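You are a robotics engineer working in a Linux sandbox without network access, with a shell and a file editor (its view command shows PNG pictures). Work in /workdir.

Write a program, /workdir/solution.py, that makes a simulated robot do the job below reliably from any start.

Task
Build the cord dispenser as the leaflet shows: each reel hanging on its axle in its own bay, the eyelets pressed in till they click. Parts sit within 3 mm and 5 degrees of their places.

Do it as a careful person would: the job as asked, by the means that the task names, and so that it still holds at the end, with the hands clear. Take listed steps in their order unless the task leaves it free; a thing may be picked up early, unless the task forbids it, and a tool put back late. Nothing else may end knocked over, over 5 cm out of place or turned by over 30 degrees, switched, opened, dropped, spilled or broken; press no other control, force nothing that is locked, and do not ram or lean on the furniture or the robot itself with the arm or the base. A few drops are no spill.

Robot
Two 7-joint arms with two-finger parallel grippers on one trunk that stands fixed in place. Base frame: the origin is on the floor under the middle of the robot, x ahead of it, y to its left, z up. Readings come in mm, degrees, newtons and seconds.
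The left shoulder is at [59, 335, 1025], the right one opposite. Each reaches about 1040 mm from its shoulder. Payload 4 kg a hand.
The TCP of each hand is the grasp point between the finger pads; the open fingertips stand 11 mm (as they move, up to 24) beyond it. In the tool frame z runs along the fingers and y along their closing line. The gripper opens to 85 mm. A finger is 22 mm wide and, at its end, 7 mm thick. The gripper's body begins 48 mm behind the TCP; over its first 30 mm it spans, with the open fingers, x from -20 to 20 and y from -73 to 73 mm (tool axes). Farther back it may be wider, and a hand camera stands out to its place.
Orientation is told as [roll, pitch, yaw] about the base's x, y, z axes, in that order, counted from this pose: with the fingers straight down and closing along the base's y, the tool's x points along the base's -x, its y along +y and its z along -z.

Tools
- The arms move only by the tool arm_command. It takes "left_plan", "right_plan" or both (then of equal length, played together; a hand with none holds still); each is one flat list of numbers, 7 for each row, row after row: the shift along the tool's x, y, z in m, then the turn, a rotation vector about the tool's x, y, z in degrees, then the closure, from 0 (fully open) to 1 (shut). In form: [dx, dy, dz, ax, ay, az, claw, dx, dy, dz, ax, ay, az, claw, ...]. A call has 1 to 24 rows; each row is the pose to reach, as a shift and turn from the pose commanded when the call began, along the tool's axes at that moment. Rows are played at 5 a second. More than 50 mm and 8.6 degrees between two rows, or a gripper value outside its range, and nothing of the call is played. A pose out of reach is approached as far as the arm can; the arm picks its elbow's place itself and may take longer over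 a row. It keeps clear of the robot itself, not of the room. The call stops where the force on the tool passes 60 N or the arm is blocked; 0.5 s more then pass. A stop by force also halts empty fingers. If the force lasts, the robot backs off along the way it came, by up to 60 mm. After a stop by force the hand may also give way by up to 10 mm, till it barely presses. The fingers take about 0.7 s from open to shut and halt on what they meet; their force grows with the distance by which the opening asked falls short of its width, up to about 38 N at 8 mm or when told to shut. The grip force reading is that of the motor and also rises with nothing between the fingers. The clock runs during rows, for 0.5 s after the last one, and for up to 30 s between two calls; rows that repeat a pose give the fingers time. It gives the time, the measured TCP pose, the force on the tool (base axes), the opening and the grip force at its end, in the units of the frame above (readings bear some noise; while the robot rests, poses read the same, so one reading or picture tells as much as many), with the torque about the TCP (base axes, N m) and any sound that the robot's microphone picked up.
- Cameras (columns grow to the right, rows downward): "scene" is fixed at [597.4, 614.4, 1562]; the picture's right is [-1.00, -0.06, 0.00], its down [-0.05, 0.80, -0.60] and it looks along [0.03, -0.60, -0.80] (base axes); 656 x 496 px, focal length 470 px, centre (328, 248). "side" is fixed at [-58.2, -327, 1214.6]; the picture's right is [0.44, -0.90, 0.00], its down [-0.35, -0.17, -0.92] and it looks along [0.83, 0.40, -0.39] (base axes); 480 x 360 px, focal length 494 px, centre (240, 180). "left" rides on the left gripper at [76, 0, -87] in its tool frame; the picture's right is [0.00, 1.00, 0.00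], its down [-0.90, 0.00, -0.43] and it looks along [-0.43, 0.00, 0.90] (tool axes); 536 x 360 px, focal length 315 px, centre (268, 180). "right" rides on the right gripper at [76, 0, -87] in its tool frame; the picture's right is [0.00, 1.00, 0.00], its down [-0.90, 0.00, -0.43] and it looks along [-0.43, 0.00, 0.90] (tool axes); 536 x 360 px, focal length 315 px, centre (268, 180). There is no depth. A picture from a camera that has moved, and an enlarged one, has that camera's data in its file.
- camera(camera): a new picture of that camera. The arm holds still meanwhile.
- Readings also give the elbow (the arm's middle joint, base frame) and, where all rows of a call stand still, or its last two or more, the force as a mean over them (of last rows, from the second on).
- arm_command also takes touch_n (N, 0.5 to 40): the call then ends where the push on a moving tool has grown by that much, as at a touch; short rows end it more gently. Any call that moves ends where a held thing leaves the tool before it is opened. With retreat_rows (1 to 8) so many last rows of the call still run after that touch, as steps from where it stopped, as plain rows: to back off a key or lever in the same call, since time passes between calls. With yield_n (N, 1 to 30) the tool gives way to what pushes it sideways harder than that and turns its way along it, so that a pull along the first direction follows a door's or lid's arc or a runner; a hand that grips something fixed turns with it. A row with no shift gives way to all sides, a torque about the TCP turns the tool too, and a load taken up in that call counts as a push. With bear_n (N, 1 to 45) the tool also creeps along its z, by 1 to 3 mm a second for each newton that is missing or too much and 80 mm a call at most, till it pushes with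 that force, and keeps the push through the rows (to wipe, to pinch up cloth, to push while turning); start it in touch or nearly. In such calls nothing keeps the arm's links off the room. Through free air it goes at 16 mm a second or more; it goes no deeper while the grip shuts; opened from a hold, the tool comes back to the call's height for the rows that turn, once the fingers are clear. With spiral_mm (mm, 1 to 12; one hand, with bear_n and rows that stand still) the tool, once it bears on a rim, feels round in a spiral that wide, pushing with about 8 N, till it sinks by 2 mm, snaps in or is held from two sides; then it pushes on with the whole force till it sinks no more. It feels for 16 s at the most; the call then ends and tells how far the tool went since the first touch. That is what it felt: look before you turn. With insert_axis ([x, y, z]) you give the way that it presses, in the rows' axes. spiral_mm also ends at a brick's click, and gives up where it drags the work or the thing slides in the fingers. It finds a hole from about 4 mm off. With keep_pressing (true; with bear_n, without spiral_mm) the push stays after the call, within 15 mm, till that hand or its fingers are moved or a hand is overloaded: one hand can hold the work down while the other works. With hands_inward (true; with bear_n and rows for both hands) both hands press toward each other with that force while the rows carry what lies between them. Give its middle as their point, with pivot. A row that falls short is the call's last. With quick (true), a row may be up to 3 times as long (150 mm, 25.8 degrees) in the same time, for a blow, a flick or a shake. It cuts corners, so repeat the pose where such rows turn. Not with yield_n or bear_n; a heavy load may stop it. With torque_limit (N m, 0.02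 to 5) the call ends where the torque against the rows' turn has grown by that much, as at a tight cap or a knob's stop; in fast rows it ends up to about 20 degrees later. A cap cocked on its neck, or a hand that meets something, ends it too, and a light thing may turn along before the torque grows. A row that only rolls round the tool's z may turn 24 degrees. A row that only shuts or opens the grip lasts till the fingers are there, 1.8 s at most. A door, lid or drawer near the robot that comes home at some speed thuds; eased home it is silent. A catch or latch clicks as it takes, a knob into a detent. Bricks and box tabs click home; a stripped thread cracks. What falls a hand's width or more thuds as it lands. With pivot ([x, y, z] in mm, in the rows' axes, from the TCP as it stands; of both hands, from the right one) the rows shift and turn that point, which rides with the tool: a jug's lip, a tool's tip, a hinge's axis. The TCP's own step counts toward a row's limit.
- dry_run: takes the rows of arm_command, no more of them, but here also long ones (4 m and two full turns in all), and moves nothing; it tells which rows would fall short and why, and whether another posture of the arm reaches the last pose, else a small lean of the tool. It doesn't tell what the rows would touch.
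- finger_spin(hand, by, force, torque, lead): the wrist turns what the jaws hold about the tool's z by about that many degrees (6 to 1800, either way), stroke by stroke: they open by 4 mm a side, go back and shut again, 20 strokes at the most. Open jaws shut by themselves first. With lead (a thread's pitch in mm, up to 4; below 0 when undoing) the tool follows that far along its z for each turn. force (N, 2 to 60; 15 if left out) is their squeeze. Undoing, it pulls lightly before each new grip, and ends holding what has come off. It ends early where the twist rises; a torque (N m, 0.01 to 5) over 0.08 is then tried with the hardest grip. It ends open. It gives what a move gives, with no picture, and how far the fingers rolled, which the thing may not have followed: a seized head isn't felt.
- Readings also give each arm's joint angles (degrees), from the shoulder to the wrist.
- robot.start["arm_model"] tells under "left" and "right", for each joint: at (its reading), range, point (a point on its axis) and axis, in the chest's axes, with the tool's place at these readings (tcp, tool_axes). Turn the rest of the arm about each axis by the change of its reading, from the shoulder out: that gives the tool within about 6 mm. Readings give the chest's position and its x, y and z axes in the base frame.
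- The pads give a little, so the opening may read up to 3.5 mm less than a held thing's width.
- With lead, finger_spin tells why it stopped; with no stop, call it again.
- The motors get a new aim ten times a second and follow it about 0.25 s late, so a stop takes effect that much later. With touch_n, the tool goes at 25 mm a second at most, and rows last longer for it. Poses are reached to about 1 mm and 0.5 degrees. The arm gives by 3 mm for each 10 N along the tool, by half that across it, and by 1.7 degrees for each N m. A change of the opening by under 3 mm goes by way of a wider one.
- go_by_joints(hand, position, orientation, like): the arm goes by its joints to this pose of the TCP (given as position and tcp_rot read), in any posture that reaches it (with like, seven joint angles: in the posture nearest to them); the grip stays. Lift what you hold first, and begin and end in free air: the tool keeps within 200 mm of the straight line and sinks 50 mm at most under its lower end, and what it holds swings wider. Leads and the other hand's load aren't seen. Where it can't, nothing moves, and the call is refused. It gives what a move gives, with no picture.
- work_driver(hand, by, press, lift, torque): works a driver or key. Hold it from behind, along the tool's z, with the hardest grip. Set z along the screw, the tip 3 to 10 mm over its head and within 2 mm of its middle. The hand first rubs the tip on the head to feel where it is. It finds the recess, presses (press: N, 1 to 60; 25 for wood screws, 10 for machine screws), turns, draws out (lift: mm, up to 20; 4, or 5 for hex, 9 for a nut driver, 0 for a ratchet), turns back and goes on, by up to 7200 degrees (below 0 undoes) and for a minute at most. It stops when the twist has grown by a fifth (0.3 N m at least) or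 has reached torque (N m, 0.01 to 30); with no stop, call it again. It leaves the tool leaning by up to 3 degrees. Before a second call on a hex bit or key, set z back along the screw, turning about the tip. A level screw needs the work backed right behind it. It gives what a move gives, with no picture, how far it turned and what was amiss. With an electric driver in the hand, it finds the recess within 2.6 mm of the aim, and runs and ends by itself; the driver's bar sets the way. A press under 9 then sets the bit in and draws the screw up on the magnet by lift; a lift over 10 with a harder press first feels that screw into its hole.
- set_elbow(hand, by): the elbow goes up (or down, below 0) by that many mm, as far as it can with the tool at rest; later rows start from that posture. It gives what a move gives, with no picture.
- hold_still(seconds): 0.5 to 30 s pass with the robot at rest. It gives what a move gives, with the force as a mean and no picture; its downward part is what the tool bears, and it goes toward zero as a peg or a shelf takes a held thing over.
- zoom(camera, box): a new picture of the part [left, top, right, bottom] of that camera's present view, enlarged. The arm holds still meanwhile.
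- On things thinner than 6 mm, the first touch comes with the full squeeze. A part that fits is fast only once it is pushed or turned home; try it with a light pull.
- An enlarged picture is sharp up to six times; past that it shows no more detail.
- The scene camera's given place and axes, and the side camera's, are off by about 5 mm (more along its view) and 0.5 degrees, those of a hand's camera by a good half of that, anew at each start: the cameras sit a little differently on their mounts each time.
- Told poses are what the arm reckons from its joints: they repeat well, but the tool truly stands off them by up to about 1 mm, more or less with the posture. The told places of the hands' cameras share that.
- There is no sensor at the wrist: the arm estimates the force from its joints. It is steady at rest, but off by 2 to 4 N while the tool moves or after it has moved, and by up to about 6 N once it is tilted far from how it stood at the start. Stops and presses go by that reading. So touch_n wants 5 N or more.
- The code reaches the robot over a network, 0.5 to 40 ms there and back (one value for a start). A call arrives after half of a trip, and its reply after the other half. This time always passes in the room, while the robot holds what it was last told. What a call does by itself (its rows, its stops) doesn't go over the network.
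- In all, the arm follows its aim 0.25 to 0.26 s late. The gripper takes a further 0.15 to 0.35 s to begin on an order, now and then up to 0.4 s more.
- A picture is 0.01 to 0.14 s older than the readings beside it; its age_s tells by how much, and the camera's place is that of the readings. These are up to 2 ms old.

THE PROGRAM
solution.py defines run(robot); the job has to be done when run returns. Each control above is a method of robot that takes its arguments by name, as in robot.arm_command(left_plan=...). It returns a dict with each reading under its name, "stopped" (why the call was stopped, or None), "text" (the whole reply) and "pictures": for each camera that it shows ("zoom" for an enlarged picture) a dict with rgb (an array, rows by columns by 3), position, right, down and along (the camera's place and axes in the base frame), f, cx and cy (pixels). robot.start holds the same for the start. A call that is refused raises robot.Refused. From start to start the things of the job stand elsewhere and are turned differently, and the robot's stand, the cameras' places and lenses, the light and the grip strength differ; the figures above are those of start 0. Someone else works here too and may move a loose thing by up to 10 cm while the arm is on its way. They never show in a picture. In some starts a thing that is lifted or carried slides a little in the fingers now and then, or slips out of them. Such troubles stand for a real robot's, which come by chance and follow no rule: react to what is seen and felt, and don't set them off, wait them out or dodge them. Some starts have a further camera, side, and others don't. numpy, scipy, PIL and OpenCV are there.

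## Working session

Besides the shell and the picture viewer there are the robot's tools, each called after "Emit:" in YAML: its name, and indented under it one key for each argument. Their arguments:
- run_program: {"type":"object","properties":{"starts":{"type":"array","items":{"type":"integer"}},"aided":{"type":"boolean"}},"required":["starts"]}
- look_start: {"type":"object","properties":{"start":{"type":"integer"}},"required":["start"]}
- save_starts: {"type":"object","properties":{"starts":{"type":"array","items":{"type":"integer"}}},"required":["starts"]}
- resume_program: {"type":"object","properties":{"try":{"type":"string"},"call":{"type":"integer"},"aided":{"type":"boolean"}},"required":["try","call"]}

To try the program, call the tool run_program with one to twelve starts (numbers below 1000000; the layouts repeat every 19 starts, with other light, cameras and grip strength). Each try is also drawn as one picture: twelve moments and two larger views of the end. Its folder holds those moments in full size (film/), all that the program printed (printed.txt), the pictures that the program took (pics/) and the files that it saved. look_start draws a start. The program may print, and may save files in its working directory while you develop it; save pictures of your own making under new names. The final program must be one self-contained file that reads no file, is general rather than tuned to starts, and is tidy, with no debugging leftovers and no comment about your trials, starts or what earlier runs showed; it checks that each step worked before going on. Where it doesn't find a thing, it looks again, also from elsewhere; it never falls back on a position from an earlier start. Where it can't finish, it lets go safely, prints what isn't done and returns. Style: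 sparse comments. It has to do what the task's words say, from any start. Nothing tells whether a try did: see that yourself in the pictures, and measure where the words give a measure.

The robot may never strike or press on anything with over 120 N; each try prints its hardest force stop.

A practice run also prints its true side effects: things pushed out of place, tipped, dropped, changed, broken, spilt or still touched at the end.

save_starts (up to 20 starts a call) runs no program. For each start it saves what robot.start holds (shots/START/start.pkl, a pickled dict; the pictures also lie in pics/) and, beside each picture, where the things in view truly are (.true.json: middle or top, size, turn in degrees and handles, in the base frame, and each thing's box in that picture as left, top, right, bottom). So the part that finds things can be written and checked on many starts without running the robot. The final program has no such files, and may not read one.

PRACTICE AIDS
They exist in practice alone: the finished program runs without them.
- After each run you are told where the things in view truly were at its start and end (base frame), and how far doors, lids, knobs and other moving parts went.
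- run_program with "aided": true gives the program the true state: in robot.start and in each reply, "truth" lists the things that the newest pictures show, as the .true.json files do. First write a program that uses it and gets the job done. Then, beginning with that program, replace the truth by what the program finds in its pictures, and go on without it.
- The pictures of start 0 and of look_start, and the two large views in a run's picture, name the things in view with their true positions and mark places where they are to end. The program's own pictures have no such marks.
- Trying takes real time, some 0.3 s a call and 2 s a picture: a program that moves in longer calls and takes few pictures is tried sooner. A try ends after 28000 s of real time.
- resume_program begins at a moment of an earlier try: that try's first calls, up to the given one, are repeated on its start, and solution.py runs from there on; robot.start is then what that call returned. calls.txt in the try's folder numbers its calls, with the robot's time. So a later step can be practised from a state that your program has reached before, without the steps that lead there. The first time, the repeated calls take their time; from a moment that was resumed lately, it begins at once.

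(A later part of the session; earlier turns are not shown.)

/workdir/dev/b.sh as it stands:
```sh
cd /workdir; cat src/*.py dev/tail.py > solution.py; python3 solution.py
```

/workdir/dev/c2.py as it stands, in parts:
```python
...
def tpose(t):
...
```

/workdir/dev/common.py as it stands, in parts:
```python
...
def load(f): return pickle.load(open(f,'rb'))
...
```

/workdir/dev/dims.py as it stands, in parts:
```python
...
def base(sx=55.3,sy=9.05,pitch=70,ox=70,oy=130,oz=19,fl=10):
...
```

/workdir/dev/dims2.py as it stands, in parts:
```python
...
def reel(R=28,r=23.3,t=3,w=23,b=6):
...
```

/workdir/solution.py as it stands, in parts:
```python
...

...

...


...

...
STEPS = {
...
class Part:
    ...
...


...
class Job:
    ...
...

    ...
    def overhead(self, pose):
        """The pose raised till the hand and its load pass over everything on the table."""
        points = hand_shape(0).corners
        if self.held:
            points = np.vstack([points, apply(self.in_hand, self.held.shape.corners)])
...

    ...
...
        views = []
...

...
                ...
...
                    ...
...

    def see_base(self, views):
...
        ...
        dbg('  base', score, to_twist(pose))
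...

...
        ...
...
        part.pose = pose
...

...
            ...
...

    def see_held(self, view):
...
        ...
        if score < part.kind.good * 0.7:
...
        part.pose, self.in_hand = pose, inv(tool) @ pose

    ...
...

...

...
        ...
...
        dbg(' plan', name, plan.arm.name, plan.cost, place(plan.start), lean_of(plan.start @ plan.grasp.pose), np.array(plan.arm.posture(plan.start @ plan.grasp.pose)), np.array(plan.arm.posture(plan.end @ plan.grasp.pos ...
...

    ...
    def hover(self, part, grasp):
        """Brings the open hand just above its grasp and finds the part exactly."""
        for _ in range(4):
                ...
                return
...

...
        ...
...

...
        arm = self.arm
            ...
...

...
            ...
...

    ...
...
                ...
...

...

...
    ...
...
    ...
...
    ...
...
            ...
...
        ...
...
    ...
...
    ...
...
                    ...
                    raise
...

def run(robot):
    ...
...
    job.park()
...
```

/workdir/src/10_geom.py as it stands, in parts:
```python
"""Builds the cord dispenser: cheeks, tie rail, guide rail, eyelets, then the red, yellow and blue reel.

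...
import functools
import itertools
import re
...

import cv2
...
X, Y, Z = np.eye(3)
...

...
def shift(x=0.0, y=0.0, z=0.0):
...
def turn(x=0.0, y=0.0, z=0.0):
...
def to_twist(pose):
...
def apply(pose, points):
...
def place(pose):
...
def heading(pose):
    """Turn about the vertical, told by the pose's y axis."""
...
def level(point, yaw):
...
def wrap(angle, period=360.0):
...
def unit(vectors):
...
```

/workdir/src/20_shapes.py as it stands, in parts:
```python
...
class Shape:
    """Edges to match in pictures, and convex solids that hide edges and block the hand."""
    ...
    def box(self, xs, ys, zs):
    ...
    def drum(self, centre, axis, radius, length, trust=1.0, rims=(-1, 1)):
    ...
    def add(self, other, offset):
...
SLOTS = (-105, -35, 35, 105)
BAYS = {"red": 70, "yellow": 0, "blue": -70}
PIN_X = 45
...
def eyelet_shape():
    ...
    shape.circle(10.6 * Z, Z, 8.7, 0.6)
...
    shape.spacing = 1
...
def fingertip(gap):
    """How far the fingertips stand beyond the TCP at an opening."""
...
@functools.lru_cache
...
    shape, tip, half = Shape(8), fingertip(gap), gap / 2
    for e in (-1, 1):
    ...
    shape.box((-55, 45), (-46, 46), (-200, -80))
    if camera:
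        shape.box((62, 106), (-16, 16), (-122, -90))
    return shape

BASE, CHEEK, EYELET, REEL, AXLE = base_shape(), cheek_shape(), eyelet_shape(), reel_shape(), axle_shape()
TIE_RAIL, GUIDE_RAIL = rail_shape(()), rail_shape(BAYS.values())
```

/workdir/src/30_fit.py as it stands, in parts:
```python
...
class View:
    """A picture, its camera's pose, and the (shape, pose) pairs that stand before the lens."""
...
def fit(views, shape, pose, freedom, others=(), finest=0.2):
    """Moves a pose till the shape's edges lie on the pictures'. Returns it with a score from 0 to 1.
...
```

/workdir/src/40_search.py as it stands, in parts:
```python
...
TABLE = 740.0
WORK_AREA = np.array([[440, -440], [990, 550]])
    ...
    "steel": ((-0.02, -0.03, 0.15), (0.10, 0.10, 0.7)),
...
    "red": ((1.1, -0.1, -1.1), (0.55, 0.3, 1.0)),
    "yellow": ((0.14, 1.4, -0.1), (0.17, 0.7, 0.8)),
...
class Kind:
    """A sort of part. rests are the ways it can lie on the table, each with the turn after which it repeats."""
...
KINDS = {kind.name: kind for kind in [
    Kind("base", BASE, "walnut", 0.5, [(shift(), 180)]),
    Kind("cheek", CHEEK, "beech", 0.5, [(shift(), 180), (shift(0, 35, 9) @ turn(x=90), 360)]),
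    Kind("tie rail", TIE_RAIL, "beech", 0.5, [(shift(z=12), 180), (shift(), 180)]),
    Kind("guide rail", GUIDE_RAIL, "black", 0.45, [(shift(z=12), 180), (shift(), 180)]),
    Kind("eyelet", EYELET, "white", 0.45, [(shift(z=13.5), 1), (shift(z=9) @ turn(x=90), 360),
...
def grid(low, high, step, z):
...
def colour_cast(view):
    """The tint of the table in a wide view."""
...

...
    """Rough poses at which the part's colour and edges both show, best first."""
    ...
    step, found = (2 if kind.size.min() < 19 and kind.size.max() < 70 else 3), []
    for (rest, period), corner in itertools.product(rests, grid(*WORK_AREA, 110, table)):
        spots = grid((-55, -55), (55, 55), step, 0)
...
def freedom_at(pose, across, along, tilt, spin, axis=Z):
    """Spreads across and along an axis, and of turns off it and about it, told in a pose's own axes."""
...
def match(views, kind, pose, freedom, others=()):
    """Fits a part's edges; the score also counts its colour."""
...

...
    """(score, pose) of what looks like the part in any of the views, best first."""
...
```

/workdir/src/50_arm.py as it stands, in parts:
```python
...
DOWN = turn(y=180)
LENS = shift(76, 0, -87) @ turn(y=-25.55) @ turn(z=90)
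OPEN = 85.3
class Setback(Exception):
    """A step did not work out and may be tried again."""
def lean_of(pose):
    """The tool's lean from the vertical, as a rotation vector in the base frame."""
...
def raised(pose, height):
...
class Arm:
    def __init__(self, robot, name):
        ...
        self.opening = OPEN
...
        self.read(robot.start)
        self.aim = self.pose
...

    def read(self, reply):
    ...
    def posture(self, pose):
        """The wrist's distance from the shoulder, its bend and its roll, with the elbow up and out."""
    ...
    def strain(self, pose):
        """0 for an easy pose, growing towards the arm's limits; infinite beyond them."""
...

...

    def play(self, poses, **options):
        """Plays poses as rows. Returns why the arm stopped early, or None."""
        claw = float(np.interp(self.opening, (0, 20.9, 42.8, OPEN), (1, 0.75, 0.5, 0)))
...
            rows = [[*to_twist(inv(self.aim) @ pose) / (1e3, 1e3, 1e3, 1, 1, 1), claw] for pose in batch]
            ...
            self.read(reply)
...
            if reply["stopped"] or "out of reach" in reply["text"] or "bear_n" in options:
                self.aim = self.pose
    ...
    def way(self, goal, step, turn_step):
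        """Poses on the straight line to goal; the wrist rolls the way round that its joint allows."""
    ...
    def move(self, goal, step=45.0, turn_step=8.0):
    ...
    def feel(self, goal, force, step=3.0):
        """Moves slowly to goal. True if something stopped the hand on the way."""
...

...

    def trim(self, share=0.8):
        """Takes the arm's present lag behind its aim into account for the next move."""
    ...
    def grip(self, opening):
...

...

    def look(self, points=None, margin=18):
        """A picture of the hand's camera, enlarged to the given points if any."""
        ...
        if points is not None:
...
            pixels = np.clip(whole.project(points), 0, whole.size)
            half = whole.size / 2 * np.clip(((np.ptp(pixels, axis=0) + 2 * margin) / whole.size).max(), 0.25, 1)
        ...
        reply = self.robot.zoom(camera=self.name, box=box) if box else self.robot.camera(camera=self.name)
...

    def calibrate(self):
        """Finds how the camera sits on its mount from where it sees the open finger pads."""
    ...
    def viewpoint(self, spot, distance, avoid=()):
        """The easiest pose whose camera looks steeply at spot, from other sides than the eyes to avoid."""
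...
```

```bash
cd /workdir && cp -r src /tmp/src_bak1 && python3 - <<'E'
p='src/20_shapes.py';s=open(p).read()
s=s.replace('''def hand_shape(gap):
    shape, tip''','''def hand_shape(gap, camera=True):
    shape, tip''')
s=s.replace('''    shape.box((62, 106), (-16, 16), (-122, -90))
''','''    if camera:
        shape.box((62, 106), (-16, 16), (-122, -90))
''')
s=s.replace("shape.drum((0, 0, -4), Z, 5.3, 8, 0.6, rims=(-1,))","shape.drum((0, 0, -4), Z, 5.3, 8, 0.4, rims=(-1,))")
open(p,'w').write(s)

p='src/40_search.py';s=open(p).read()
s=s.replace("def guesses(view, kind, rests, area=WORK_AREA):","def guesses(view, kind, rests, table):")
s=s.replace("grid(*area, 110, TABLE)","grid(*WORK_AREA, 110, table)")
s=s.replace("def detect(views, kind, rests, count=8, area=WORK_AREA):","def detect(views, kind, rests, table, count):")
s=s.replace("guesses(view, kind, rests, area)","guesses(view, kind, rests, table)")
s=s.replace('''    "red": (''','''    "brass": ((0.3, 1.1, -0.4), (0.2, 0.55, 1.0)),
    "table": ((0, 0, 0), (0.07, 0.07, 0.5)),
    "red": (''')
open(p,'w').write(s)

p='src/50_arm.py';s=open(p).read()
s=s.replace('''        self.sounds = []
''','''        self.clicks = 0
''')
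s=s.replace('''        self.cast = colour_cast(View(robot.start["pictures"][name], self.pose @ LENS, [(hand_shape(OPEN), self.pose)]))
''','''        self.cast = (0, 0)
        self.cast = colour_cast(self.view(robot.start["pictures"][name]))
''')
s=s.replace('''            self.sounds += [line for line in reply["text"].splitlines() if "click" in line]
''','''            self.clicks += len(re.findall("heard:.*(?:snap|click)", reply["text"]))
''')
s=s.replace('''            told = self.robot.start["pictures"][self.name]
            whole = View(told, self.pose @ LENS @ self.mount_error)
''','''            whole = self.view(self.robot.start["pictures"][self.name])
''')
s=s.replace('''        picture = reply["pictures"]["zoom" if box else self.name]
        return View(picture, self.pose @ LENS @ self.mount_error, [(hand_shape(self.gap), self.pose)], self.cast)
''','''        return self.view(reply["pictures"]["zoom" if box else self.name])
''')
s=s.replace('''    def look(self, points=None''','''    def view(self, picture):
        return View(picture, self.pose @ LENS @ self.mount_error, [(hand_shape(self.gap, False), self.pose)], self.cast)

    def look(self, points=None''')
s=s.replace('''    def play(self, poses''','''    def effort(self, pose):
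        """How unhandy it is to work at a pose, coming from above."""
        return (max(self.strain(pose), self.strain(raised(pose, 40))) + abs(self.posture(pose)[2] - 125) / 80
                + (norm(lean_of(pose)) / 25) ** 2)

    def play(self, poses''')
s=s.replace('''    def trim(self''','''    def push(self, depth):
        """Aims deeper than the hand can go, at a slant that makes the yielding arm press straight down."""
        inward = unit((self.shoulder - place(self.aim)) * (1, 1, 0))
        goal = shift(*depth * (0.22 * inward - Z)) @ self.aim
        self.play(self.way(goal, 2.0, 2.0) + [goal])

    def trim(self''')
open(p,'w').write(s)
p='src/10_geom.py';s=open(p).read()
s=s.replace("import itertools\n","import itertools\nimport re\nfrom collections import namedtuple\nfrom operator import itemgetter\n")
s=s.replace("norm, inv = np.linalg.norm, np.linalg.inv","norm, inv, first = np.linalg.norm, np.linalg.inv, itemgetter(0)")
open(p,'w').write(s)
p='src/50_arm.py';s=open(p).read()
s=s.replace("for first in range(0, len(poses), 20):\n            batch = poses[first:first + 20]","for done in range(0, len(poses), 20):\n            batch = poses[done:done + 20]")
open(p,'w').write(s)
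E
cat > src/60_job.py <<'E'

# ---------------------------------------------------------------- how each part is handled

# A grasp's pose is the tool's, in the part's frame. One that is not exact only serves to move a part on the table.
Grasp = namedtuple("Grasp", "cost width pose exact")
# spare: extra opening on the way in; twins: turns that leave the part the same;
# entry: the height above its seat at which it engages.
Handling = namedtuple("Handling", "spare twins entry grasps")
Plan = namedtuple("Plan", "cost arm grasp start end")


def pinch(cost, point, width, depth, lean=0, yaw=0, tilt=0, exact=True):
    """A grasp with the fingertips depth past point; lean turns about the closing line, tilt about the part's y."""
    pose = shift(*point) @ turn(y=-tilt) @ turn(z=yaw) @ turn(y=-lean) @ DOWN @ shift(z=depth - fingertip(width))
    return Grasp(cost, width, pose, exact)


HALF_TURNS = [turn(), turn(z=180)]
LEANS = range(-40, 41, 5)
RAIL_GRASPS = [pinch(abs(lean) / 10 + abs(y) / 10 + 2 * bool(tilt), (0, y, 5), 23.5 if tilt else 22, 10, lean, 90, tilt)
               for lean in range(-16, 17, 4) for y in (-7, 0, 7) for tilt in (0, -12, 12, -17, 17, -22, 22, -28, 28)]
HANDLING = {
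    CHEEK: Handling(16, HALF_TURNS, 12, [pinch(0, (0, 0, 50), 18, 14, lean) for lean in LEANS]),
    TIE_RAIL: Handling(12, HALF_TURNS, 11, RAIL_GRASPS),
    GUIDE_RAIL: Handling(12, HALF_TURNS, 11, RAIL_GRASPS),
    EYELET: Handling(14, [turn(z=yaw) for yaw in range(0, 360, 15)], 10,
                     [pinch(lean / 10, (0, 0, 5.5), 18, max(0, 4 - lean / 8), lean) for lean in range(0, 56, 5)]),
    AXLE: Handling(16, HALF_TURNS, 0, [pinch((13 - depth) / 2, (0, -34.5, 0), 10, depth, 0, -90, tilt)
                                       for tilt in range(-30, 31, 5) for depth in (13, 3.5)]),
    REEL: Handling(26, HALF_TURNS, 20, [pinch(0, (0, 0, 18.5), 46, 4 - 8 * np.tan(np.radians(abs(lean))), lean)
                                        for lean in LEANS]),
}

# The leaflet's steps: a sort of part and its seats in the frame of the dispenser's base.
STEPS = {
    "cheek": [(0, y, 8) for y in SLOTS],
    "tie rail": [(PIN_X, 0, 38)],
    "guide rail": [(-PIN_X, 0, 38)],
    "eyelet": [(-PIN_X, y, 52) for y in BAYS.values()],
    **{colour + " reel": [(0, y, 63.5)] for colour, y in BAYS.items()},
}
KIT = {**{name: len(seats) for name, seats in STEPS.items()}, "axle": len(BAYS)}
SURVEY_SPOTS = ((620, -230), (790, -200), (740, 30), (590, 30), (620, 310), (810, 290))


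class Part:
    def __init__(self, kind, pose):
        self.kind, self.name, self.shape, self.pose = kind, kind.name, kind.shape, pose
        self.how = HANDLING[self.shape]
        self.seat, self.has_axle = None, False

    def corners(self):
        return apply(self.pose, self.shape.corners)

    def offset_from(self, pose):
        """How far the part's corners stand from where they would be at pose: (sideways, upward)."""
        offsets = self.corners() - apply(pose, self.shape.corners)
        return norm(offsets[:, :2], axis=1).max(), offsets[:, 2].max()


# ---------------------------------------------------------------- the job

class Job:
    def __init__(self, robot):
        self.robot = robot
        self.arms = [Arm(robot, "left"), Arm(robot, "right")]
        self.arm = self.arms[0]
        self.base, self.parts, self.table = None, [], TABLE
        self.assembly = KINDS["base"]
        self.held = self.grasp = self.in_hand = None
        self.last_seen = {name: [] for name in KIT}

    # ------------------------------------------------------------ what is known

    def things(self, *but):
        return [(BASE, self.base)] + [(part.shape, part.pose) for part in self.parts if part not in but]

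    def loose(self, name=None):
        return [part for part in self.parts if part.seat is None and name in (None, part.name)]

    def open_seats(self, name):
        return [seat for seat in STEPS[name] if all(part.seat != seat for part in self.parts)]

    def missing(self, name):
        return KIT[name] - sum(part.name == name or (name == "axle" and part.has_axle) for part in self.parts)

    def lose(self, part, why):
        self.parts.remove(part)
        self.last_seen[part.name].insert(0, place(part.pose)[:2])
        return Setback(f"the {part.name} {why}")

    def set_base(self, pose):
        self.base = pose
        for part in self.parts:
            if part.seat:
                part.pose = pose @ shift(*part.seat)

    def set_seat(self, part, seat):
        part.seat, whole = seat, Shape(6)
        for shape, offset in [(BASE, 0 * Z)] + [(p.shape, np.array(p.seat)) for p in self.parts if p.seat]:
            whole.add(shape, offset)
        self.assembly = Kind("base", whole, "walnut", 0.42, KINDS["base"].rests)
        self.set_base(self.base)

    def clearance(self, pose, gap, *but):
        skin = apply(pose, hand_shape(gap).skin)
        room = skin[:, 2].min() - self.table
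        skin = skin[skin[:, 2] < self.table + 110]
        for shape, at in self.things(*but):
            local = apply(inv(at), skin)
            local = local[((local > shape.corners.min(0) - 8) & (local < shape.corners.max(0) + 8)).all(1)]
            if len(local):
                room = min(room, shape.distance(local).min())
        return room

    def occupied(self, kind, pose):
        points = apply(pose, kind.inner)
        return any(np.mean(shape.distance(apply(inv(at), points)) < 2) > 0.25 for shape, at in self.things())

    # ------------------------------------------------------------ moving about

    def overhead(self, pose):
        """The pose raised till the hand and its load pass over everything on the table."""
        points = hand_shape(0).corners
        if self.held:
            points = np.vstack([points, apply(self.in_hand, self.held.shape.corners)])
        top = max([part.corners()[:, 2].max() for part in self.parts if part is not self.held] + [self.table + 70])
        return raised(pose, max(0, top + 18 - apply(pose, points)[:, 2].min()))

    def travel(self, goal):
        arm, step = self.arm, 30 if self.held else 45
        if norm((place(goal) - place(arm.aim))[:2]) > 25 or norm(to_twist(inv(arm.aim) @ goal)[3:]) > 12:
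            for via in (self.overhead(arm.aim), self.overhead(goal)):
                if not np.allclose(via, arm.aim) and not np.allclose(via, goal):
                    arm.move(via, step)
        arm.move(goal, step)

    def park(self):
        self.travel(level((470, self.arm.side * 470, 1080), self.arm.side * 45) @ DOWN)

    def use(self, arm):
        if arm is not self.arm:
            self.park()
            self.arm = arm

    # ------------------------------------------------------------ looking

    def view_of(self, spot, distance, avoid=()):
        spot = np.r_[spot[:2], self.table + 25]
        if not self.held:
            self.use(min(self.arms, key=lambda arm: norm(spot - arm.shoulder) - 120 * (arm is self.arm)))
        self.travel(self.overhead(self.arm.viewpoint(spot, distance, [place(view.pose) for view in avoid])))
        if not self.held:
            self.arm.grip(OPEN)
        view = self.arm.look()
        if self.held:
            self.held.pose = self.arm.pose @ self.in_hand
            view.screens.append((self.held.shape, self.held.pose))
        return view

    def survey(self):
        for arm in self.arms:
            arm.calibrate()
        views = [self.view_of(spot, 340) for spot in SURVEY_SPOTS]
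        self.find_base(views[2:4])
        for name in KIT:
            self.gather(views, KINDS[name], KINDS[name].rests[:1])

    def gather(self, views, kind, rests):
        for score, pose in detect(views, kind, rests, self.table, KIT[kind.name] + 4):
            if self.missing(kind.name) > 0 and score > kind.good and not self.occupied(kind, pose):
                self.parts.append(Part(kind, pose))
                dbg('found', kind.name, score, to_twist(pose))

    def search(self, name):
        """Looks for missing parts of a sort, first where they were last seen."""
        views = []
        for spot, distance in [*itertools.product(self.last_seen[name][:2], (280, 280)),
                               *itertools.product(SURVEY_SPOTS, (290,))]:
            if self.missing(name) > 0:
                views.append(self.view_of(spot, distance, views))
                self.gather(views[-1:], KINDS[name], KINDS[name].rests)
        if not self.loose(name):
            raise Setback(f"no {name} is to be found")

    def find_base(self, views=()):
        views = list(views)
        spots = [place(self.base)] * 2 if self.base is not None else []
        for spot in [*[None] * bool(views), *spots, *SURVEY_SPOTS]:
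            if spot is not None:
                views.append(self.view_of(spot, 340, views))
            for _, guess in detect(views[-2:], KINDS["base"], KINDS["base"].rests, self.table, 3):
                facing = 0 if self.base is None else heading(self.base)
                guess = level(place(guess), facing + wrap(heading(guess) - facing, 180))
                pose, score = fit(views[-2:], self.assembly.shape, guess, (3, 3, 3, 0.1, 0.1, 1))
                dbg('find base', score, to_twist(pose))
                if score > 0.55:
                    self.table = pose[2, 3] if self.base is None else self.table
                    return self.set_base(pose)
        raise Setback("the base is not to be found")

    def see_base(self, views):
        """Finds the base exactly, close to where it was. False if it is not there."""
        loose = [(part.shape, part.pose) for part in self.loose()]
        guess = level(place(self.base), heading(self.base))
        pose, score = fit(views, self.assembly.shape, guess, (2, 2, 1, 0.15, 0.15, 0.8), loose)
        dbg('  base', score, to_twist(pose))
        if score > self.assembly.good:
            self.set_base(pose)
        return score > self.assembly.good

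    def see_part(self, part, view):
        """Finds a loose part exactly, close to where it was. Returns how far off that was."""
        before = part.pose
        pose, score = match([view], part.kind, before, freedom_at(before, 2.5, 0.8, 0.3, 2), self.things(part))
        dbg('  see', part.name, score, to_twist(inv(before) @ pose), place(pose))
        if score < part.kind.good * 0.8:
            raise self.lose(part, "is not where it was")
        part.pose = pose
        return part.offset_from(before)[0]

    def check_hold(self):
        part = self.held
        part.pose = self.arm.pose @ self.in_hand
        if self.arm.gap < self.grasp.width / 2:
            self.held = None
            raise self.lose(part, "has slipped out of the fingers")

    def see_held(self, view):
        """Finds how the held part sits in the fingers."""
        self.check_hold()
        part, tool, guess = self.held, self.arm.pose, self.held.pose
        if part.shape in (EYELET, AXLE):
            view = self.arm.look(part.corners(), 30)
        freedom = freedom_at(guess, 1.5, 0.4, 0.4, 1.5, tool[:3, 1]) * part.kind.telling
        if part.shape in (TIE_RAIL, GUIDE_RAIL):
            freedom[4] = 2
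        trials = [fit([view], part.shape, raised(guess, -slid), freedom) for slid in (0, 4, 8, 12)]
        pose, score = max(trials, key=lambda trial: trial[1] - 0.005 * norm(place(trial[0]) - place(guess)))
        dbg('  held', score, to_twist(inv(guess) @ pose), 'gap', self.arm.gap)
        if score < part.kind.good * 0.7:
            raise Setback(f"the {part.name} has shifted in the fingers")
        part.pose, self.in_hand = pose, inv(tool) @ pose

    # ------------------------------------------------------------ planning

    def easiest(self, arm, part, pose, grasp, gap):
        """(cost, pose) of the twin of a part's pose at which the grasp is easiest."""
        best = (np.inf, pose)
        for cost, twin in sorted(((arm.effort(pose @ t @ grasp), pose @ t) for t in part.how.twins), key=first):
            if cost < best[0]:
                room = self.clearance(twin @ grasp, gap, part)
                best = min(best, (cost + 3 * max(0, 1 - room) if room > -2.5 else np.inf, twin), key=first)
        return best

    def plan(self, part, start, target, exact=True):
        """The easiest way to take a part from start to target."""
        best = Plan(np.inf, None, None, None, None)
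        for arm, grasp in itertools.product(self.arms, part.how.grasps):
            cost = grasp.cost + (arm is not self.arm)
            if cost < best.cost and (grasp.exact or not exact):
                taking, source = self.easiest(arm, part, start, grasp.pose, grasp.width + part.how.spare)
                if cost + taking < best.cost:
                    putting, end = self.easiest(arm, part, raised(target, 1), grasp.pose, grasp.width + 8)
                    best = min(best, Plan(cost + taking + putting, arm, grasp, source, raised(end, -1)), key=first)
        return best

    def fetch(self, name, targets):
        """Picks up the handiest part for the most awkward of the targets."""
        self.search(name)
        options = [min(((self.plan(part, part.pose, target), part) for part in self.loose(name)),
                       key=lambda option: option[0].cost) for target in targets]
        plan, part = max(options, key=lambda option: option[0].cost)
        if plan.arm is None:
            raise Setback(f"the {name} is out of reach")
        dbg(' plan', name, plan.arm.name, plan.cost, place(plan.start), lean_of(plan.start @ plan.grasp.pose), np.array(plan.arm.posture(plan.start @ plan.grasp.pose)), np.array(plan.arm.posture(plan.end @ plan.grasp.pose)))
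        self.pick(part, plan)
        return plan.end

    # ------------------------------------------------------------ picking

    def hover(self, part, grasp):
        """Brings the open hand just above its grasp and finds the part exactly."""
        for _ in range(4):
            goal = part.pose @ grasp.pose
            self.travel(raised(goal, part.corners()[:, 2].max() + 14 - apply(goal, hand_shape(0).corners)[:, 2].min()))
            self.arm.grip(grasp.width + part.how.spare)
            if self.see_part(part, self.arm.look(part.corners())) < 4:
                return
        raise self.lose(part, "does not keep still")

    def reach_down(self, part, grasp):
        self.arm.trim()
        if self.arm.feel(part.pose @ grasp, 8, 5):
            raise self.lose(part, "was in the way of the fingers")

    def centre_axle(self, reel, grasp):
        """Centres the reel between the fingers, then the axle, whose length proves that it is there."""
        arm = self.arm
        self.reach_down(reel, grasp.pose)
        arm.grip(grasp.width - 2)
        arm.grip(OPEN)
        self.reach_down(reel, pinch(0, (0, 0, 0), 63, 7, np.degrees(np.arcsin(grasp.pose[0, 2]))).pose)
        arm.grip(59)
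        dbg('  squeeze', arm.gap)
        reel.has_axle = arm.gap > 60.5
        arm.grip(grasp.width + reel.how.spare)
        arm.move(reel.pose @ grasp.pose, 8)
        if not reel.has_axle:
            self.last_seen["axle"].insert(0, place(reel.pose)[:2])
            raise Setback(f"the {reel.name} has no axle in it")

    def pick(self, part, plan):
        self.use(plan.arm)
        arm, grasp, part.pose = plan.arm, plan.grasp, plan.start
        self.hover(part, grasp)
        if part.has_axle and grasp.exact:
            self.centre_axle(part, grasp)
        self.reach_down(part, grasp.pose)
        arm.grip(0)
        dbg('  gap', arm.gap, arm.force, to_twist(inv(part.pose @ grasp.pose) @ arm.pose))
        if abs(arm.gap - grasp.width + 1) > (3.5 if grasp.exact else 10):
            arm.grip(max(arm.gap, grasp.width) + part.how.spare)
            raise self.lose(part, "was not between the fingers")
        self.held, self.grasp, self.in_hand = part, grasp, inv(grasp.pose)
        arm.move(raised(arm.aim, 14), 5)

    def let_go(self):
        part, arm = self.held, self.arm
        self.check_hold()
        self.held = None
        arm.grip(self.grasp.width + 9)
        return part

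    # ------------------------------------------------------------ mounting

    def line_up(self, end):
        """Brings the held part just above where it engages. end is its seat's pose in the base's frame."""
        part, arm = self.held, self.arm
        self.travel(self.overhead(self.base @ end @ inv(self.in_hand)))
        for tries, height in enumerate((15, 5, 2, 2, 2)):
            view = arm.look()
            self.see_held(view)
            if not self.see_base([view]):
                self.find_base()
                raise Setback("the base was not where it had been")
            sideways = part.offset_from(self.base @ end)[0]
            dbg('  off', sideways, to_twist(inv(self.base @ end) @ part.pose))
            arm.trim()
            arm.move(raised(self.base @ end @ inv(self.in_hand), part.how.entry + height), 3 if tries else 20)
            if tries > 1 and sideways < 1.5:
                return

    def lower(self, end):
        """Lowers the held part into its seat. Returns how far above the seat it stays."""
        part, arm = self.held, self.arm
        free, goal = arm.force, self.base @ end @ inv(self.in_hand)
        stopped = arm.feel(raised(goal, 1 if part.shape is REEL else -1.5), 7 if part.shape is REEL else 12, 1.5)
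        self.check_hold()
        dbg('  down', stopped, to_twist(inv(self.base @ end) @ part.pose), arm.force - free)
        return arm.pose[2, 3] - goal[2, 3]

    def bear_down(self, force, clicks=None):
        """Presses harder step by step, up to force or till a new click is heard."""
        arm, free = self.arm, self.arm.force
        for _ in range(int(force / 3)):
            if arm.force[2] - free[2] < force and clicks in (None, arm.clicks):
                arm.push(4)
                dbg('  push', place(arm.pose), arm.force - free)
        arm.move(arm.pose, 4)

    def press_home(self, part, clicks=None):
        """Presses on the top of a part with the shut fingertips."""
        arm, top = self.arm, apply(part.pose, (0, 0, part.shape.corners[:, 2].max()))
        poses = [pinch(0, top, 0, -2, lean, heading(self.base) + yaw).pose
                 for lean in range(-30, 31, 10) for yaw in range(0, 360, 180 if part.shape is CHEEK else 30)]
        goal = min(poses, key=lambda pose: arm.effort(pose) + 3 * max(0, 2 - self.clearance(pose, 0, part)))
        self.travel(raised(goal, 20))
        arm.grip(0)
        arm.trim()
        arm.feel(raised(goal, -part.how.entry), 5, 2)
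        self.bear_down(25 if part.shape is EYELET else 8, clicks)
        arm.move(raised(goal, 50), 20)
        arm.grip(40)

    def is_seated(self, part, end):
        """Looks whether a part is in its seat; if in doubt, from further sides too."""
        views = [self.arm.look()]
        while True:
            self.see_base(views)
            seat = self.base @ end
            freedom = np.array([1.5, 1.5, 2.5, 1.5, 1.5, 1]) * part.kind.telling
            part.pose, score = max((fit(views, part.shape, raised(seat, height), freedom, self.things(part))
                                    for height in (0, part.how.entry)), key=lambda trial: trial[1])
            offset = to_twist(inv(seat) @ part.pose)
            dbg('  result', score, offset)
            if score > part.kind.good and norm(offset[:3]) < 2.5 and norm(offset[3:]) < 3:
                return True
            if len(views) == 3:
                return False
            views.append(self.view_of(place(seat), 230, views))

    def put(self, end):
        part, arm = self.held, self.arm
        self.line_up(end)
        clicks = arm.clicks
        if self.lower(end) > part.how.entry - 3:
            arm.move(raised(arm.pose, 12), 4)
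            raise Setback(f"the {part.name} does not go in")
        if part.shape is not REEL:
            self.bear_down(*((25, clicks) if part.shape is EYELET else (4,)))
        self.let_go()
        arm.move(raised(arm.aim, 50), 20)
        if part.shape is EYELET:
            if arm.clicks == clicks:
                self.press_home(part, clicks)
            home = arm.clicks > clicks
        else:
            home = self.is_seated(part, end)
            if not home and part.shape is not REEL and part.offset_from(self.base @ end)[0] < 4:
                self.press_home(part)
                home = self.is_seated(part, end)
        if not home:
            raise Setback(f"the {part.name} has not gone home")
        self.set_seat(part, min(STEPS[part.name], key=lambda seat: norm(seat - place(end))))

    def thread(self, reel):
        """Pushes an axle through a reel where it lies."""
        if not self.held:
            self.fetch("axle", [reel.pose])
        axle, arm = self.held, self.arm
        reel.pose = self.easiest(arm, axle, reel.pose, self.grasp.pose, 18)[1]

        def goal(y):
            return reel.pose @ shift(y=y) @ inv(self.in_hand)

        self.travel(raised(goal(-35), 60))
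        view = arm.look()
        self.see_held(view)
        self.see_part(reel, view)
        arm.move(raised(goal(-62), 50))
        arm.move(goal(-62), 20)
        self.see_held(view)
        arm.trim()
        arm.move(goal(-56), 3)
        for y in (-45, -1.5):
            arm.trim()
            stopped = arm.feel(goal(y), 6, 4)
            dbg('  in', stopped, to_twist(inv(reel.pose) @ arm.pose @ self.in_hand), 'inhand', to_twist(self.grasp.pose @ self.in_hand))
        self.let_go()
        self.parts.remove(axle)
        reel.has_axle = True
        arm.move(goal(-15), 8)

    def advance(self, name):
        """Mounts one part of a sort, or takes a step towards that."""
        if KINDS[name].shape is REEL:
            self.search(name)
            if not self.loose(name)[0].has_axle:
                return self.thread(self.loose(name)[0])
        seats = [self.base @ shift(*seat) for seat in self.open_seats(name)]
        if self.held:
            end = min((self.easiest(self.arm, self.held, seat, inv(self.in_hand), self.grasp.width + 8)
                       for seat in seats), key=first)[1]
        else:
            end = self.fetch(name, seats)
        return self.put(inv(self.base) @ end)

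    def complete(self, name):
        setbacks = 0
        while self.open_seats(name):
            try:
                if self.held:
                    self.check_hold()
                self.advance(name)
            except Setback as setback:
                setbacks += 1
                dbg('SETBACK', setback)
                if setbacks > 2:
                    raise
                print(f"Trying again: {setback}.")


def run(robot):
    job = Job(robot)
    try:
        job.survey()
        for name in STEPS:
            job.complete(name)
    except Setback as setback:
        print(f"Giving up: {setback}.")
    job.park()
E
cat > dev/plan.py <<'E'
__name__='x'
exec(open('/workdir/dev/c2.py').read())
KN={'base':'base','cheek':'cheek','tie':'tie rail','guide':'guide rail','eyelet':'eyelet','axle':'axle','red':'red reel','yellow':'yellow reel','blue':'blue reel'}
def kname(n): return [v for k,v in KN.items() if k in n][0]
def truejob(s):
    st=load(f'shots/{s}/start.pkl');T={}
    for f in glob.glob(f'shots/{s}/pics/*.true.json'):
        t=json.load(open(f));t=t if isinstance(t,list) else t['things']
        for x in t: T[x['name'],tuple(x['centre'])]=x
    class R: start=st
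    job=Job(R)
    for x in T.values():
        n=kname(x['name'])
        if n=='base': job.base=tpose(x)[1]
        else: job.parts.append(Part(KINDS[n],tpose(x)[1]))
    return job
def dry(job):
    out=[]
    def pick(part,plan):
        job.arm=plan.arm;job.cur=part
        top=max(plan.arm.posture(raised(p@plan.grasp.pose,job.table+100-p[2,3]+(28 if part.shape is REEL else 5)))[0] for p in (plan.start,plan.end))
        out.append(f"{plan.arm.name[0]}{plan.cost:.0f}/{norm(lean_of(plan.start@plan.grasp.pose)):.0f}"+('!%d'%top if top>728 else ''))
    job.pick=pick;job.search=lambda n:None
    for n in STEPS:
        out.append('|')
        while job.open_seats(n) and job.loose(n):
            try:
                if 'reel' in n and job.loose('axle'): job.fetch('axle',[job.loose(n)[0].pose]);job.parts.remove(job.cur)
                end=inv(job.base)@job.fetch(n,[job.base@shift(*s) for s in job.open_seats(n)])
                job.set_seat(job.cur,min(STEPS[n],key=lambda s:norm(s-place(end))))
            except Setback: out.append('XXX');job.set_seat(job.loose(n)[0],job.open_seats(n)[0])
    return ' '.join(out)
if len(sys.argv)>1 and sys.argv[1]=='go':
    def dbg(*a): pass
    for s in range(19):
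        t0=time.time();job=truejob(s)
        if len(sys.argv)>2: job.base=shift(*map(float,sys.argv[2:4]))@job.base
        print(s,len(job.parts),dry(job),round(time.time()-t0))
E
sh dev/b.sh && python3 dev/plan.py go
```

```text
0 15 | l2/25 l1/15 l1/10 l3/25 | l5/17 | l2/0 | l1/10 l1/0 l0/0 | r4/0 r2/20 | r3/0 r1/15 | r3/5 r1/10 5
1 15 | r2/15 l2/15 l1/15 l1/15 | l7/17 | l4/8 | l2/10 l1/5 l1/5 | r4/0 l4/30 | r4/5 r2/25 | r3/5 r1/15 6
2 15 | r2/15 l2/20 l1/15 l1/10 | l8/17!728 | l5/8 | l2/10 l1/10 l1/5 | r4/0 r5/35 | r4/15 r2/25 | r3/5 r1/20 6
3 15 | l1/20 l1/15 l1/10 l1/15 | l5/17 | l2/0 | l1/10 l1/5 l0/0 | r4/5 l3/20 | r4/0 r2/20 | r3/5 r1/15 5
4 15 | l2/20 l1/15 l1/10 l1/10 | l5/17 | l2/0 | l1/10 l1/5 l0/0 | r4/5 r3/25 | r4/10 r1/20 | r3/5 r1/15 5
5 15 | l1/20 l1/15 l1/15 l1/10 | l6/17 | l3/4 | l1/10 l1/5 l1/5 | r4/5 l3/25 | r4/5 r2/25 | r3/5 r1/10 6
6 15 | l2/20 l1/15 l1/10 l1/5 | l6/17 | l3/4 | l1/10 l1/5 l0/0 | r4/0 r3/25 | r5/15 r1/20 | r4/5 r1/10 5
7 15 | l1/20 l1/10 l1/10 l2/20 | l5/17 | l2/0 | l1/5 l0/0 l0/0 | r4/0 l3/25 | r4/5 r1/20 | r3/5 r1/10 5
8 15 | r5/30 l5/30 l1/15 l1/5 | l9/20 | l5/8 | l4/20 l2/10 l1/0 | r4/0 r2/25 | r4/15 r2/25 | r3/5 r4/25 6
9 15 | l3/30 l1/20 l1/15 l1/10 | l8/17!729 | l4/8 | l2/15 l1/10 l1/5 | r4/5 l2/15 | r4/5 r2/25 | r4/5 r2/20 6
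10 15 | l2/20 r1/10 r2/25 l2/15 | l8/17 | l5/12 | l2/10 l1/10 l1/5 | r4/0 l4/25 | r4/10 r3/30 | r3/5 r1/15 7
11 15 | l1/15 l1/10 l1/15 l4/15 | l5/12 | l2/0 | l1/5 l0/0 l1/5 | r4/0 r2/25 | r3/15 r2/20 | r3/5 r0/10 5
12 15 | l2/20 l1/15 l1/10 l3/30 | l6/17 | l3/4 | l2/10 l1/5 l0/0 | r4/0 r3/25 | r3/5 r1/20 | r4/10 r1/15 5
13 15 | r2/15 l3/20 l1/15 l3/10 | l11/17!731 | l5/12 | l3/15 l2/10 l1/5 | r4/5 r3/30 | r3/5 r2/20 | r3/5 r1/15 7
14 15 | l2/20 l1/15 l1/10 l1/10 | l6/17 | l3/8 | l2/10 l1/5 l2/10 | r4/5 l2/15 | r4/0 r2/20 | r4/5 r1/15 5
15 15 | l2/20 l1/15 l1/10 l1/15 | l6/17 | l3/4 | l1/10 l1/5 l0/0 | r4/5 l2/15 | r4/0 r1/20 | r3/5 r1/15 4
16 15 | l2/25 l1/15 l0/10 l5/15 | l6/17 | l3/4 | l2/10 l1/5 l0/0 | r4/0 r2/25 | r4/15 r2/20 | r3/5 r1/15 6
17 15 | r3/20 l2/15 l1/10 l1/10 | l6/17 | l3/4 | l2/10 l1/5 l2/15 | r4/5 r2/25 | r3/0 r1/20 | r3/5 r1/15 4
18 15 | l2/20 l1/15 l1/15 l1/15 | l7/17 | l4/8 | l2/10 l1/5 l1/5 | r4/5 l5/30 | r4/10 r2/25 | r3/5 r1/15 5
```

Emit:
run_program:
  starts: [13,4]
  aided: true

```text
start 13: the program ran to its end; ended at 445 s after 303 calls; force stops 0; side effects: none; picture: runs/010_start13/film.png
truly, at the start (base frame, mm): dispenser base middle [763.0, 15.0, 750.0], turned -88.0 degrees; side cheek middle [593.0, 188.0, 775.0], turned -84.0 degrees; side cheek middle [561.0, 248.0, 775.0], turned -101.0 degrees; side cheek middle [722.0, 180.0, 775.0], turned -92.0 degrees; side cheek middle [698.0, 258.0, 775.0], turned -117.0 degrees; steel axle middle [652.0, -303.0, 761.0], turned 175.0 degrees; red reel middle [669.0, -182.0, 776.0], turned 176.0 degrees; steel axle middle [707.0, -308.0, 761.0], turned 175.0 degrees; yellow reel middle [754.0, -187.0, 776.0], turned 176.0 degrees; steel axle middle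 [762.0, -312.0, 761.0], turned 175.0 degrees; blue reel middle [584.0, -176.0, 776.0], turned 176.0 degrees; guide rail middle [533.0, 21.0, 759.0], turned -91.0 degrees; tie rail middle [587.0, 20.0, 757.0], turned -91.0 degrees; cord eyelet middle [625.0, 337.0, 755.0], turned -89.0 degrees; cord eyelet middle [675.0, 338.0, 755.0], turned -89.0 degrees; cord eyelet middle [725.0, 339.0, 755.0], turned -89.0 degrees
truly, at the end (base frame, mm): dispenser base middle [764.0, 15.0, 750.0], turned -88.0 degrees; side cheek middle [768.0, -90.0, 783.0], turned -88.0 degrees; side cheek middle [762.0, 50.0, 783.0], turned -88.0 degrees; side cheek middle [765.0, -20.0, 783.0], turned -88.0 degrees; side cheek middle [759.0, 120.0, 783.0], turned 92.0 degrees; steel axle middle [652.0, -297.0, 761.0], turned -4.0 degrees; red reel middle [672.0, -148.0, 772.0], turned -126.0 degrees; steel axle middle [669.0, -179.0, 775.0], turned -134.0 degrees; yellow reel middle [754.0, -187.0, 776.0], turned 176.0 degrees; steel axle middle [765.0, -270.0, 754.0], turned -64.0 degrees; blue reel middle [584.0, -176.0, 776.0], turned 176.0 degrees; guide rail middle [718.0, 13.0, 785.0], turned -88.0 degrees; tie rail middle [809.0, 17.0, 783.0], turned 93.0 degrees; cord eyelet middle [715.0, 83.0, 793.0], turned -85.0 degrees; cord eyelet middle [718.0, 13.0, 793.0], turned -100.0 degrees; cord eyelet middle [721.0, -57.0, 793.0], turned -115.0 degrees
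Trying again: the left arm stopped: stopped in row 1 (left hand): the held thing left the tool; the commanded pose is now the measured one.
Trying again: the tie rail has slipped out of the fingers.
Trying again: the left arm stopped: stopped in row 3 (left hand): the held thing left the tool; the commanded pose is now the measured one.
Trying again: the guide rail has slipped out of the fingers.
Trying again: the red reel is not where it was.
Trying again: the axle was in the way of the fingers.
Giving up: the axle was in the way of the fingers.

start 4: the program ran to its end; ended at 409 s after 289 calls; force stops 0; side effects: cd axle0 on the floor; picture: runs/010_start4/film.png
truly, at the start (base frame, mm): dispenser base middle [732.0, 47.0, 750.0], turned -89.0 degrees; side cheek middle [577.0, 190.0, 775.0], turned -103.0 degrees; side cheek middle [583.0, 270.0, 775.0], turned -82.0 degrees; side cheek middle [732.0, 229.0, 775.0], turned -96.0 degrees; side cheek middle [741.0, 278.0, 775.0], turned -94.0 degrees; steel axle middle [585.0, -255.0, 761.0], turned 178.0 degrees; red reel middle [701.0, -169.0, 776.0], turned 177.0 degrees; steel axle middle [640.0, -257.0, 761.0], turned 178.0 degrees; yellow reel middle [786.0, -173.0, 776.0], turned 177.0 degrees; steel axle middle [695.0, -259.0, 761.0], turned 178.0 degrees; blue reel middle [616.0, -165.0, 776.0], turned 177.0 degrees; guide rail middle [558.0, 24.0, 759.0], turned -100.0 degrees; tie rail middle [611.0, 15.0, 757.0], turned -100.0 degrees; cord eyelet middle [586.0, 358.0, 755.0], turned -73.0 degrees; cord eyelet middle [633.0, 372.0, 755.0], turned -73.0 degrees; cord eyelet middle [681.0, 387.0, 755.0], turned -73.0 degrees
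truly, at the end (base frame, mm): dispenser base middle [732.0, 47.0, 750.0], turned -89.0 degrees; side cheek middle [732.0, 12.0, 783.0], turned -89.0 degrees; side cheek middle [731.0, 82.0, 783.0], turned -89.0 degrees; side cheek middle [732.0, -58.0, 783.0], turned -89.0 degrees; side cheek middle [730.0, 152.0, 783.0], turned -89.0 degrees; steel axle middle [326.0, -224.0, 5.0], turned -128.0 degrees; red reel middle [730.0, 117.0, 803.0], turned -179.0 degrees; steel axle middle [640.0, -256.0, 761.0], turned 180.0 degrees; yellow reel middle [786.0, -173.0, 776.0], turned 177.0 degrees; steel axle middle [730.0, 117.0, 804.0], turned 1.0 degrees; blue reel middle [616.0, -165.0, 776.0], turned 177.0 degrees; guide rail middle [686.0, 47.0, 785.0], turned -89.0 degrees; tie rail middle [777.0, 48.0, 783.0], turned -89.0 degrees; cord eyelet middle [685.0, 117.0, 793.0], turned -87.0 degrees; cord eyelet middle [687.0, -23.0, 793.0], turned -87.0 degrees; cord eyelet middle [686.0, 47.0, 793.0], turned -87.0 degrees
Trying again: the axle has slipped out of the fingers.
Trying again: the axle is out of reach.
Giving up: the axle is out of reach.
```

```bash
cd /workdir && grep -v -E "  base |  push" runs/010_start13/dbg.txt | sed -n '/plan tie/,$p' | sed '/plan eyelet/,/plan axle/{/plan axle/!d}' | cut -c1-170
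```

```text
[108]  plan tie rail left 9.48 [586.12  19.49 751.72] [ -4.51 -17.1    0.  ] [522.36  43.74   8.32] [723.9   69.43  55.54]
[112]   see tie rail 0.62 [ 0.54 -0.73  0.34 -0.17 -0.15 -0.12] [586.64  18.75 752.07]
[114]   gap 23.6 [-1.4  1.7  4.4] [-0.21 -0.87 -1.16 -0.13 -0.31 -0.04]
[117] TEXT ['stopped in row 1 (left hand): the held thing left the tool; the commanded pose is now the measured one']
[117] SETBACK the left arm stopped: stopped in row 1 (left hand): the held thing left the tool; the commanded pose is now the measured one
[117] SETBACK the tie rail has slipped out of the fingers
[120] found tie rail 0.82 [570.99  13.3  751.99  -0.26   0.04 178.61]
[120]  plan tie rail left 14.82 [570.99  13.3  751.99] [ 4.61 21.69 -0.  ] [ 718.26  100.93 -124.56] [702.89  59.42  46.35]
[125]   see tie rail 0.93 [-0.28 -0.42  0.15 -0.13  0.27  0.04] [571.28  13.71 752.15]
[127]   gap 23.9 [-0.3 -0.2  6.1] [-0.24 -0.83 -3.03 -0.01  0.1   0.05]
[132]   held 0.86 [ 1.14 -1.14 -2.98 -0.15  0.27 -0.19] gap 23.9
[132]   off 1.34 [ 1.08 -0.56 63.12 -0.26  0.73 -0.12]
[134]   held 0.9 [ 0.08  0.16 -0.2   0.06 -0.14  0.05] gap 23.9
[134]   off 0.7 [-0.16  0.52 25.27  0.42 -0.22  0.1 ]
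[136]   held 0.91 [ 0.04  0.03 -0.04  0.03 -0.12  0.01] gap 23.9
[136]   off 0.9 [ 0.72 -0.21 16.47  0.   -0.39 -0.1 ]
[138]   down False [ 0.73 -0.27  0.8  -0.19  0.01 -0.12] [0.1 0.9 3. ]
[143]   result 0.77 [-0.09 -0.29  1.19 -0.48  0.7   0.07]
[143]  plan guide rail left 4.99 [531.99  20.95 752.02] [ -0.29 -12.17   0.  ] [513.82  49.47   7.74] [680.14  66.84  40.66]
[148]   see guide rail 0.69 [ 5.22 -2.24  0.14 -0.18 -0.23 -4.04] [537.15  18.58 752.17]
[150]   see guide rail 0.67 [ 0.13  0.16 -0.37 -0.01 -0.19  0.05] [537.3   18.73 751.8 ]
[152]   gap 23.2 [-1.6  0.   0.4] [-0.35 -0.48 -0.79 -0.1   0.2   0.18]
[154] TEXT ['stopped in row 3 (left hand): the held thing left the tool; the commanded pose is now the measured one']
[154] SETBACK the left arm stopped: stopped in row 3 (left hand): the held thing left the tool; the commanded pose is now the measured one
[154] SETBACK the guide rail has slipped out of the fingers
[158] found guide rail 0.75 [549.4   16.74 751.75  -0.34  -0.02 173.83]
[158]  plan guide rail left 4.89 [549.4   16.74 751.75] [ -1.29 -12.15   0.  ] [526.87  49.04  15.82] [680.14  66.84  40.66]
[162]   see guide rail 0.7 [-0.06 -0.04  0.39 -0.13 -0.34 -0.05] [549.34  16.71 752.14]
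[164]   gap 22.8 [-0.5  0.5  0.5] [-0.33  0.9   0.49  0.04 -0.28  0.14]
[168]   held 0.79 [-0.04 -0.51  1.48 -0.36 -4.14  0.  ] gap 22.8
[168]   off 1.79 [-0.21  0.64 64.31 -0.08 -3.89  0.12]
[170]   held 0.78 [-0.01  0.02 -0.01  0.04 -0.05  0.03] gap 22.8
[170]   off 0.81 [-0.32 -0.3  25.01  0.08 -0.13  0.16]
[172]   held 0.77 [-0.01 -0.02  0.04 -0.11  0.   -0.02] gap 22.8
[172]   off 0.53 [ 0.21 -0.26 16.7  -0.03 -0.11  0.15]
[174]   down False [ 0.49 -0.38  0.19 -0.13  0.1  -0.25] [-1.5 -0.1  2.7]
[179]   result 0.74 [-0.3  -0.29  0.39 -0.16  0.45 -0.16]
[249]  plan axle right 4.11 [ 710.01 -308.52  759.11] [ 0.45  4.98 -0.  ] [678.21  77.61  70.86] [649.94  73.69  57.67]
[254]   see axle 0.37 [-2.65  0.26  0.27 -0.03  0.    0.22] [ 707.39 -308.03  759.38]
[256]   gap 9.5 [ 0.6 -0.8  2.7] [ 0.06 -0.38 -0.54  0.4  -0.1  -0.15]
[262]   held 0.71 [ 0.09  0.69  1.09 -1.02  0.   -0.08] gap 9.5
[262]   see red reel 0.82 [ 0.12  0.47  0.2  -0.01  0.   -0.01] [ 669.14 -181.5   776.14]
[265]   held 0.7 [ 0.03 -0.08 -0.32 -0.44  0.    0.21] gap 9.5
[267] TEXT ["stopped in row 4 (right hand): the force on the tool changed by as much as was asked; the commanded pose now lies on the row's line, as far along as the tool
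[267]   in True [  1.69 -43.66   3.7    0.26  -0.39   0.1 ] inhand [ 0.12  0.61  0.77 -1.45  0.    0.12]
[268]   in False [ 0.47 -1.58  0.84  0.06  0.11  0.02] inhand [ 0.12  0.61  0.77 -1.45  0.    0.12]
[270]  plan red reel right 3.25 [ 669.14 -181.5   776.14] [ -1.48 -24.97   0.  ] [502.47  44.05  99.4 ] [701.6   64.17 128.19]
[275]   see red reel 0.0 [-8.15 -0.45  0.87 -0.02  0.   -0.86] [ 660.98 -181.41  777.01]
[275] SETBACK the red reel is not where it was
[283] found red reel 0.44 [ 672.92 -147.1   773.84    0.03    0.41  173.99]
[285] found axle 0.6 [ 659.75 -298.93  742.93    0.      0.01  176.8 ]
[285]  plan axle right 3.2 [ 653.56 -303.06  759.39] [ 0.16  5.   -0.  ] [623.62  69.1   66.16] [659.95  75.15  53.51]
[289]   see axle 0.58 [-2.03  5.47  0.6  -0.03 -0.   -1.47] [ 651.76 -297.51  759.98]
[291]   see axle 0.49 [ 0.19 -0.28 -0.3  -0.02 -0.    0.02] [ 651.93 -297.8   759.68]
[292] TEXT ["stopped in row 7 (right hand): the force on the tool changed by as much as was asked; the commanded pose now lies on the row's line, as far along as the tool
[292] SETBACK the axle was in the way of the fingers
[296] found axle 0.59 [ 652.19 -297.67  758.23    0.      0.01  176.42]
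[296]  plan axle right 3.39 [ 652.19 -297.67  758.23] [-0.  0.  0.] [593.63  60.83  59.77] [633.92  67.43  48.45]
[300]   see axle 0.58 [-0.29 -0.03 -0.07 -0.02 -0.   -0.02] [ 651.89 -297.68  758.16]
[301] TEXT ["stopped in row 7 (right hand): the force on the tool changed by as much as was asked; the commanded pose now lies on the row's line, as far along as the tool
[301] SETBACK the axle was in the way of the fingers
[303] real 436.88 cpu 71.47
```

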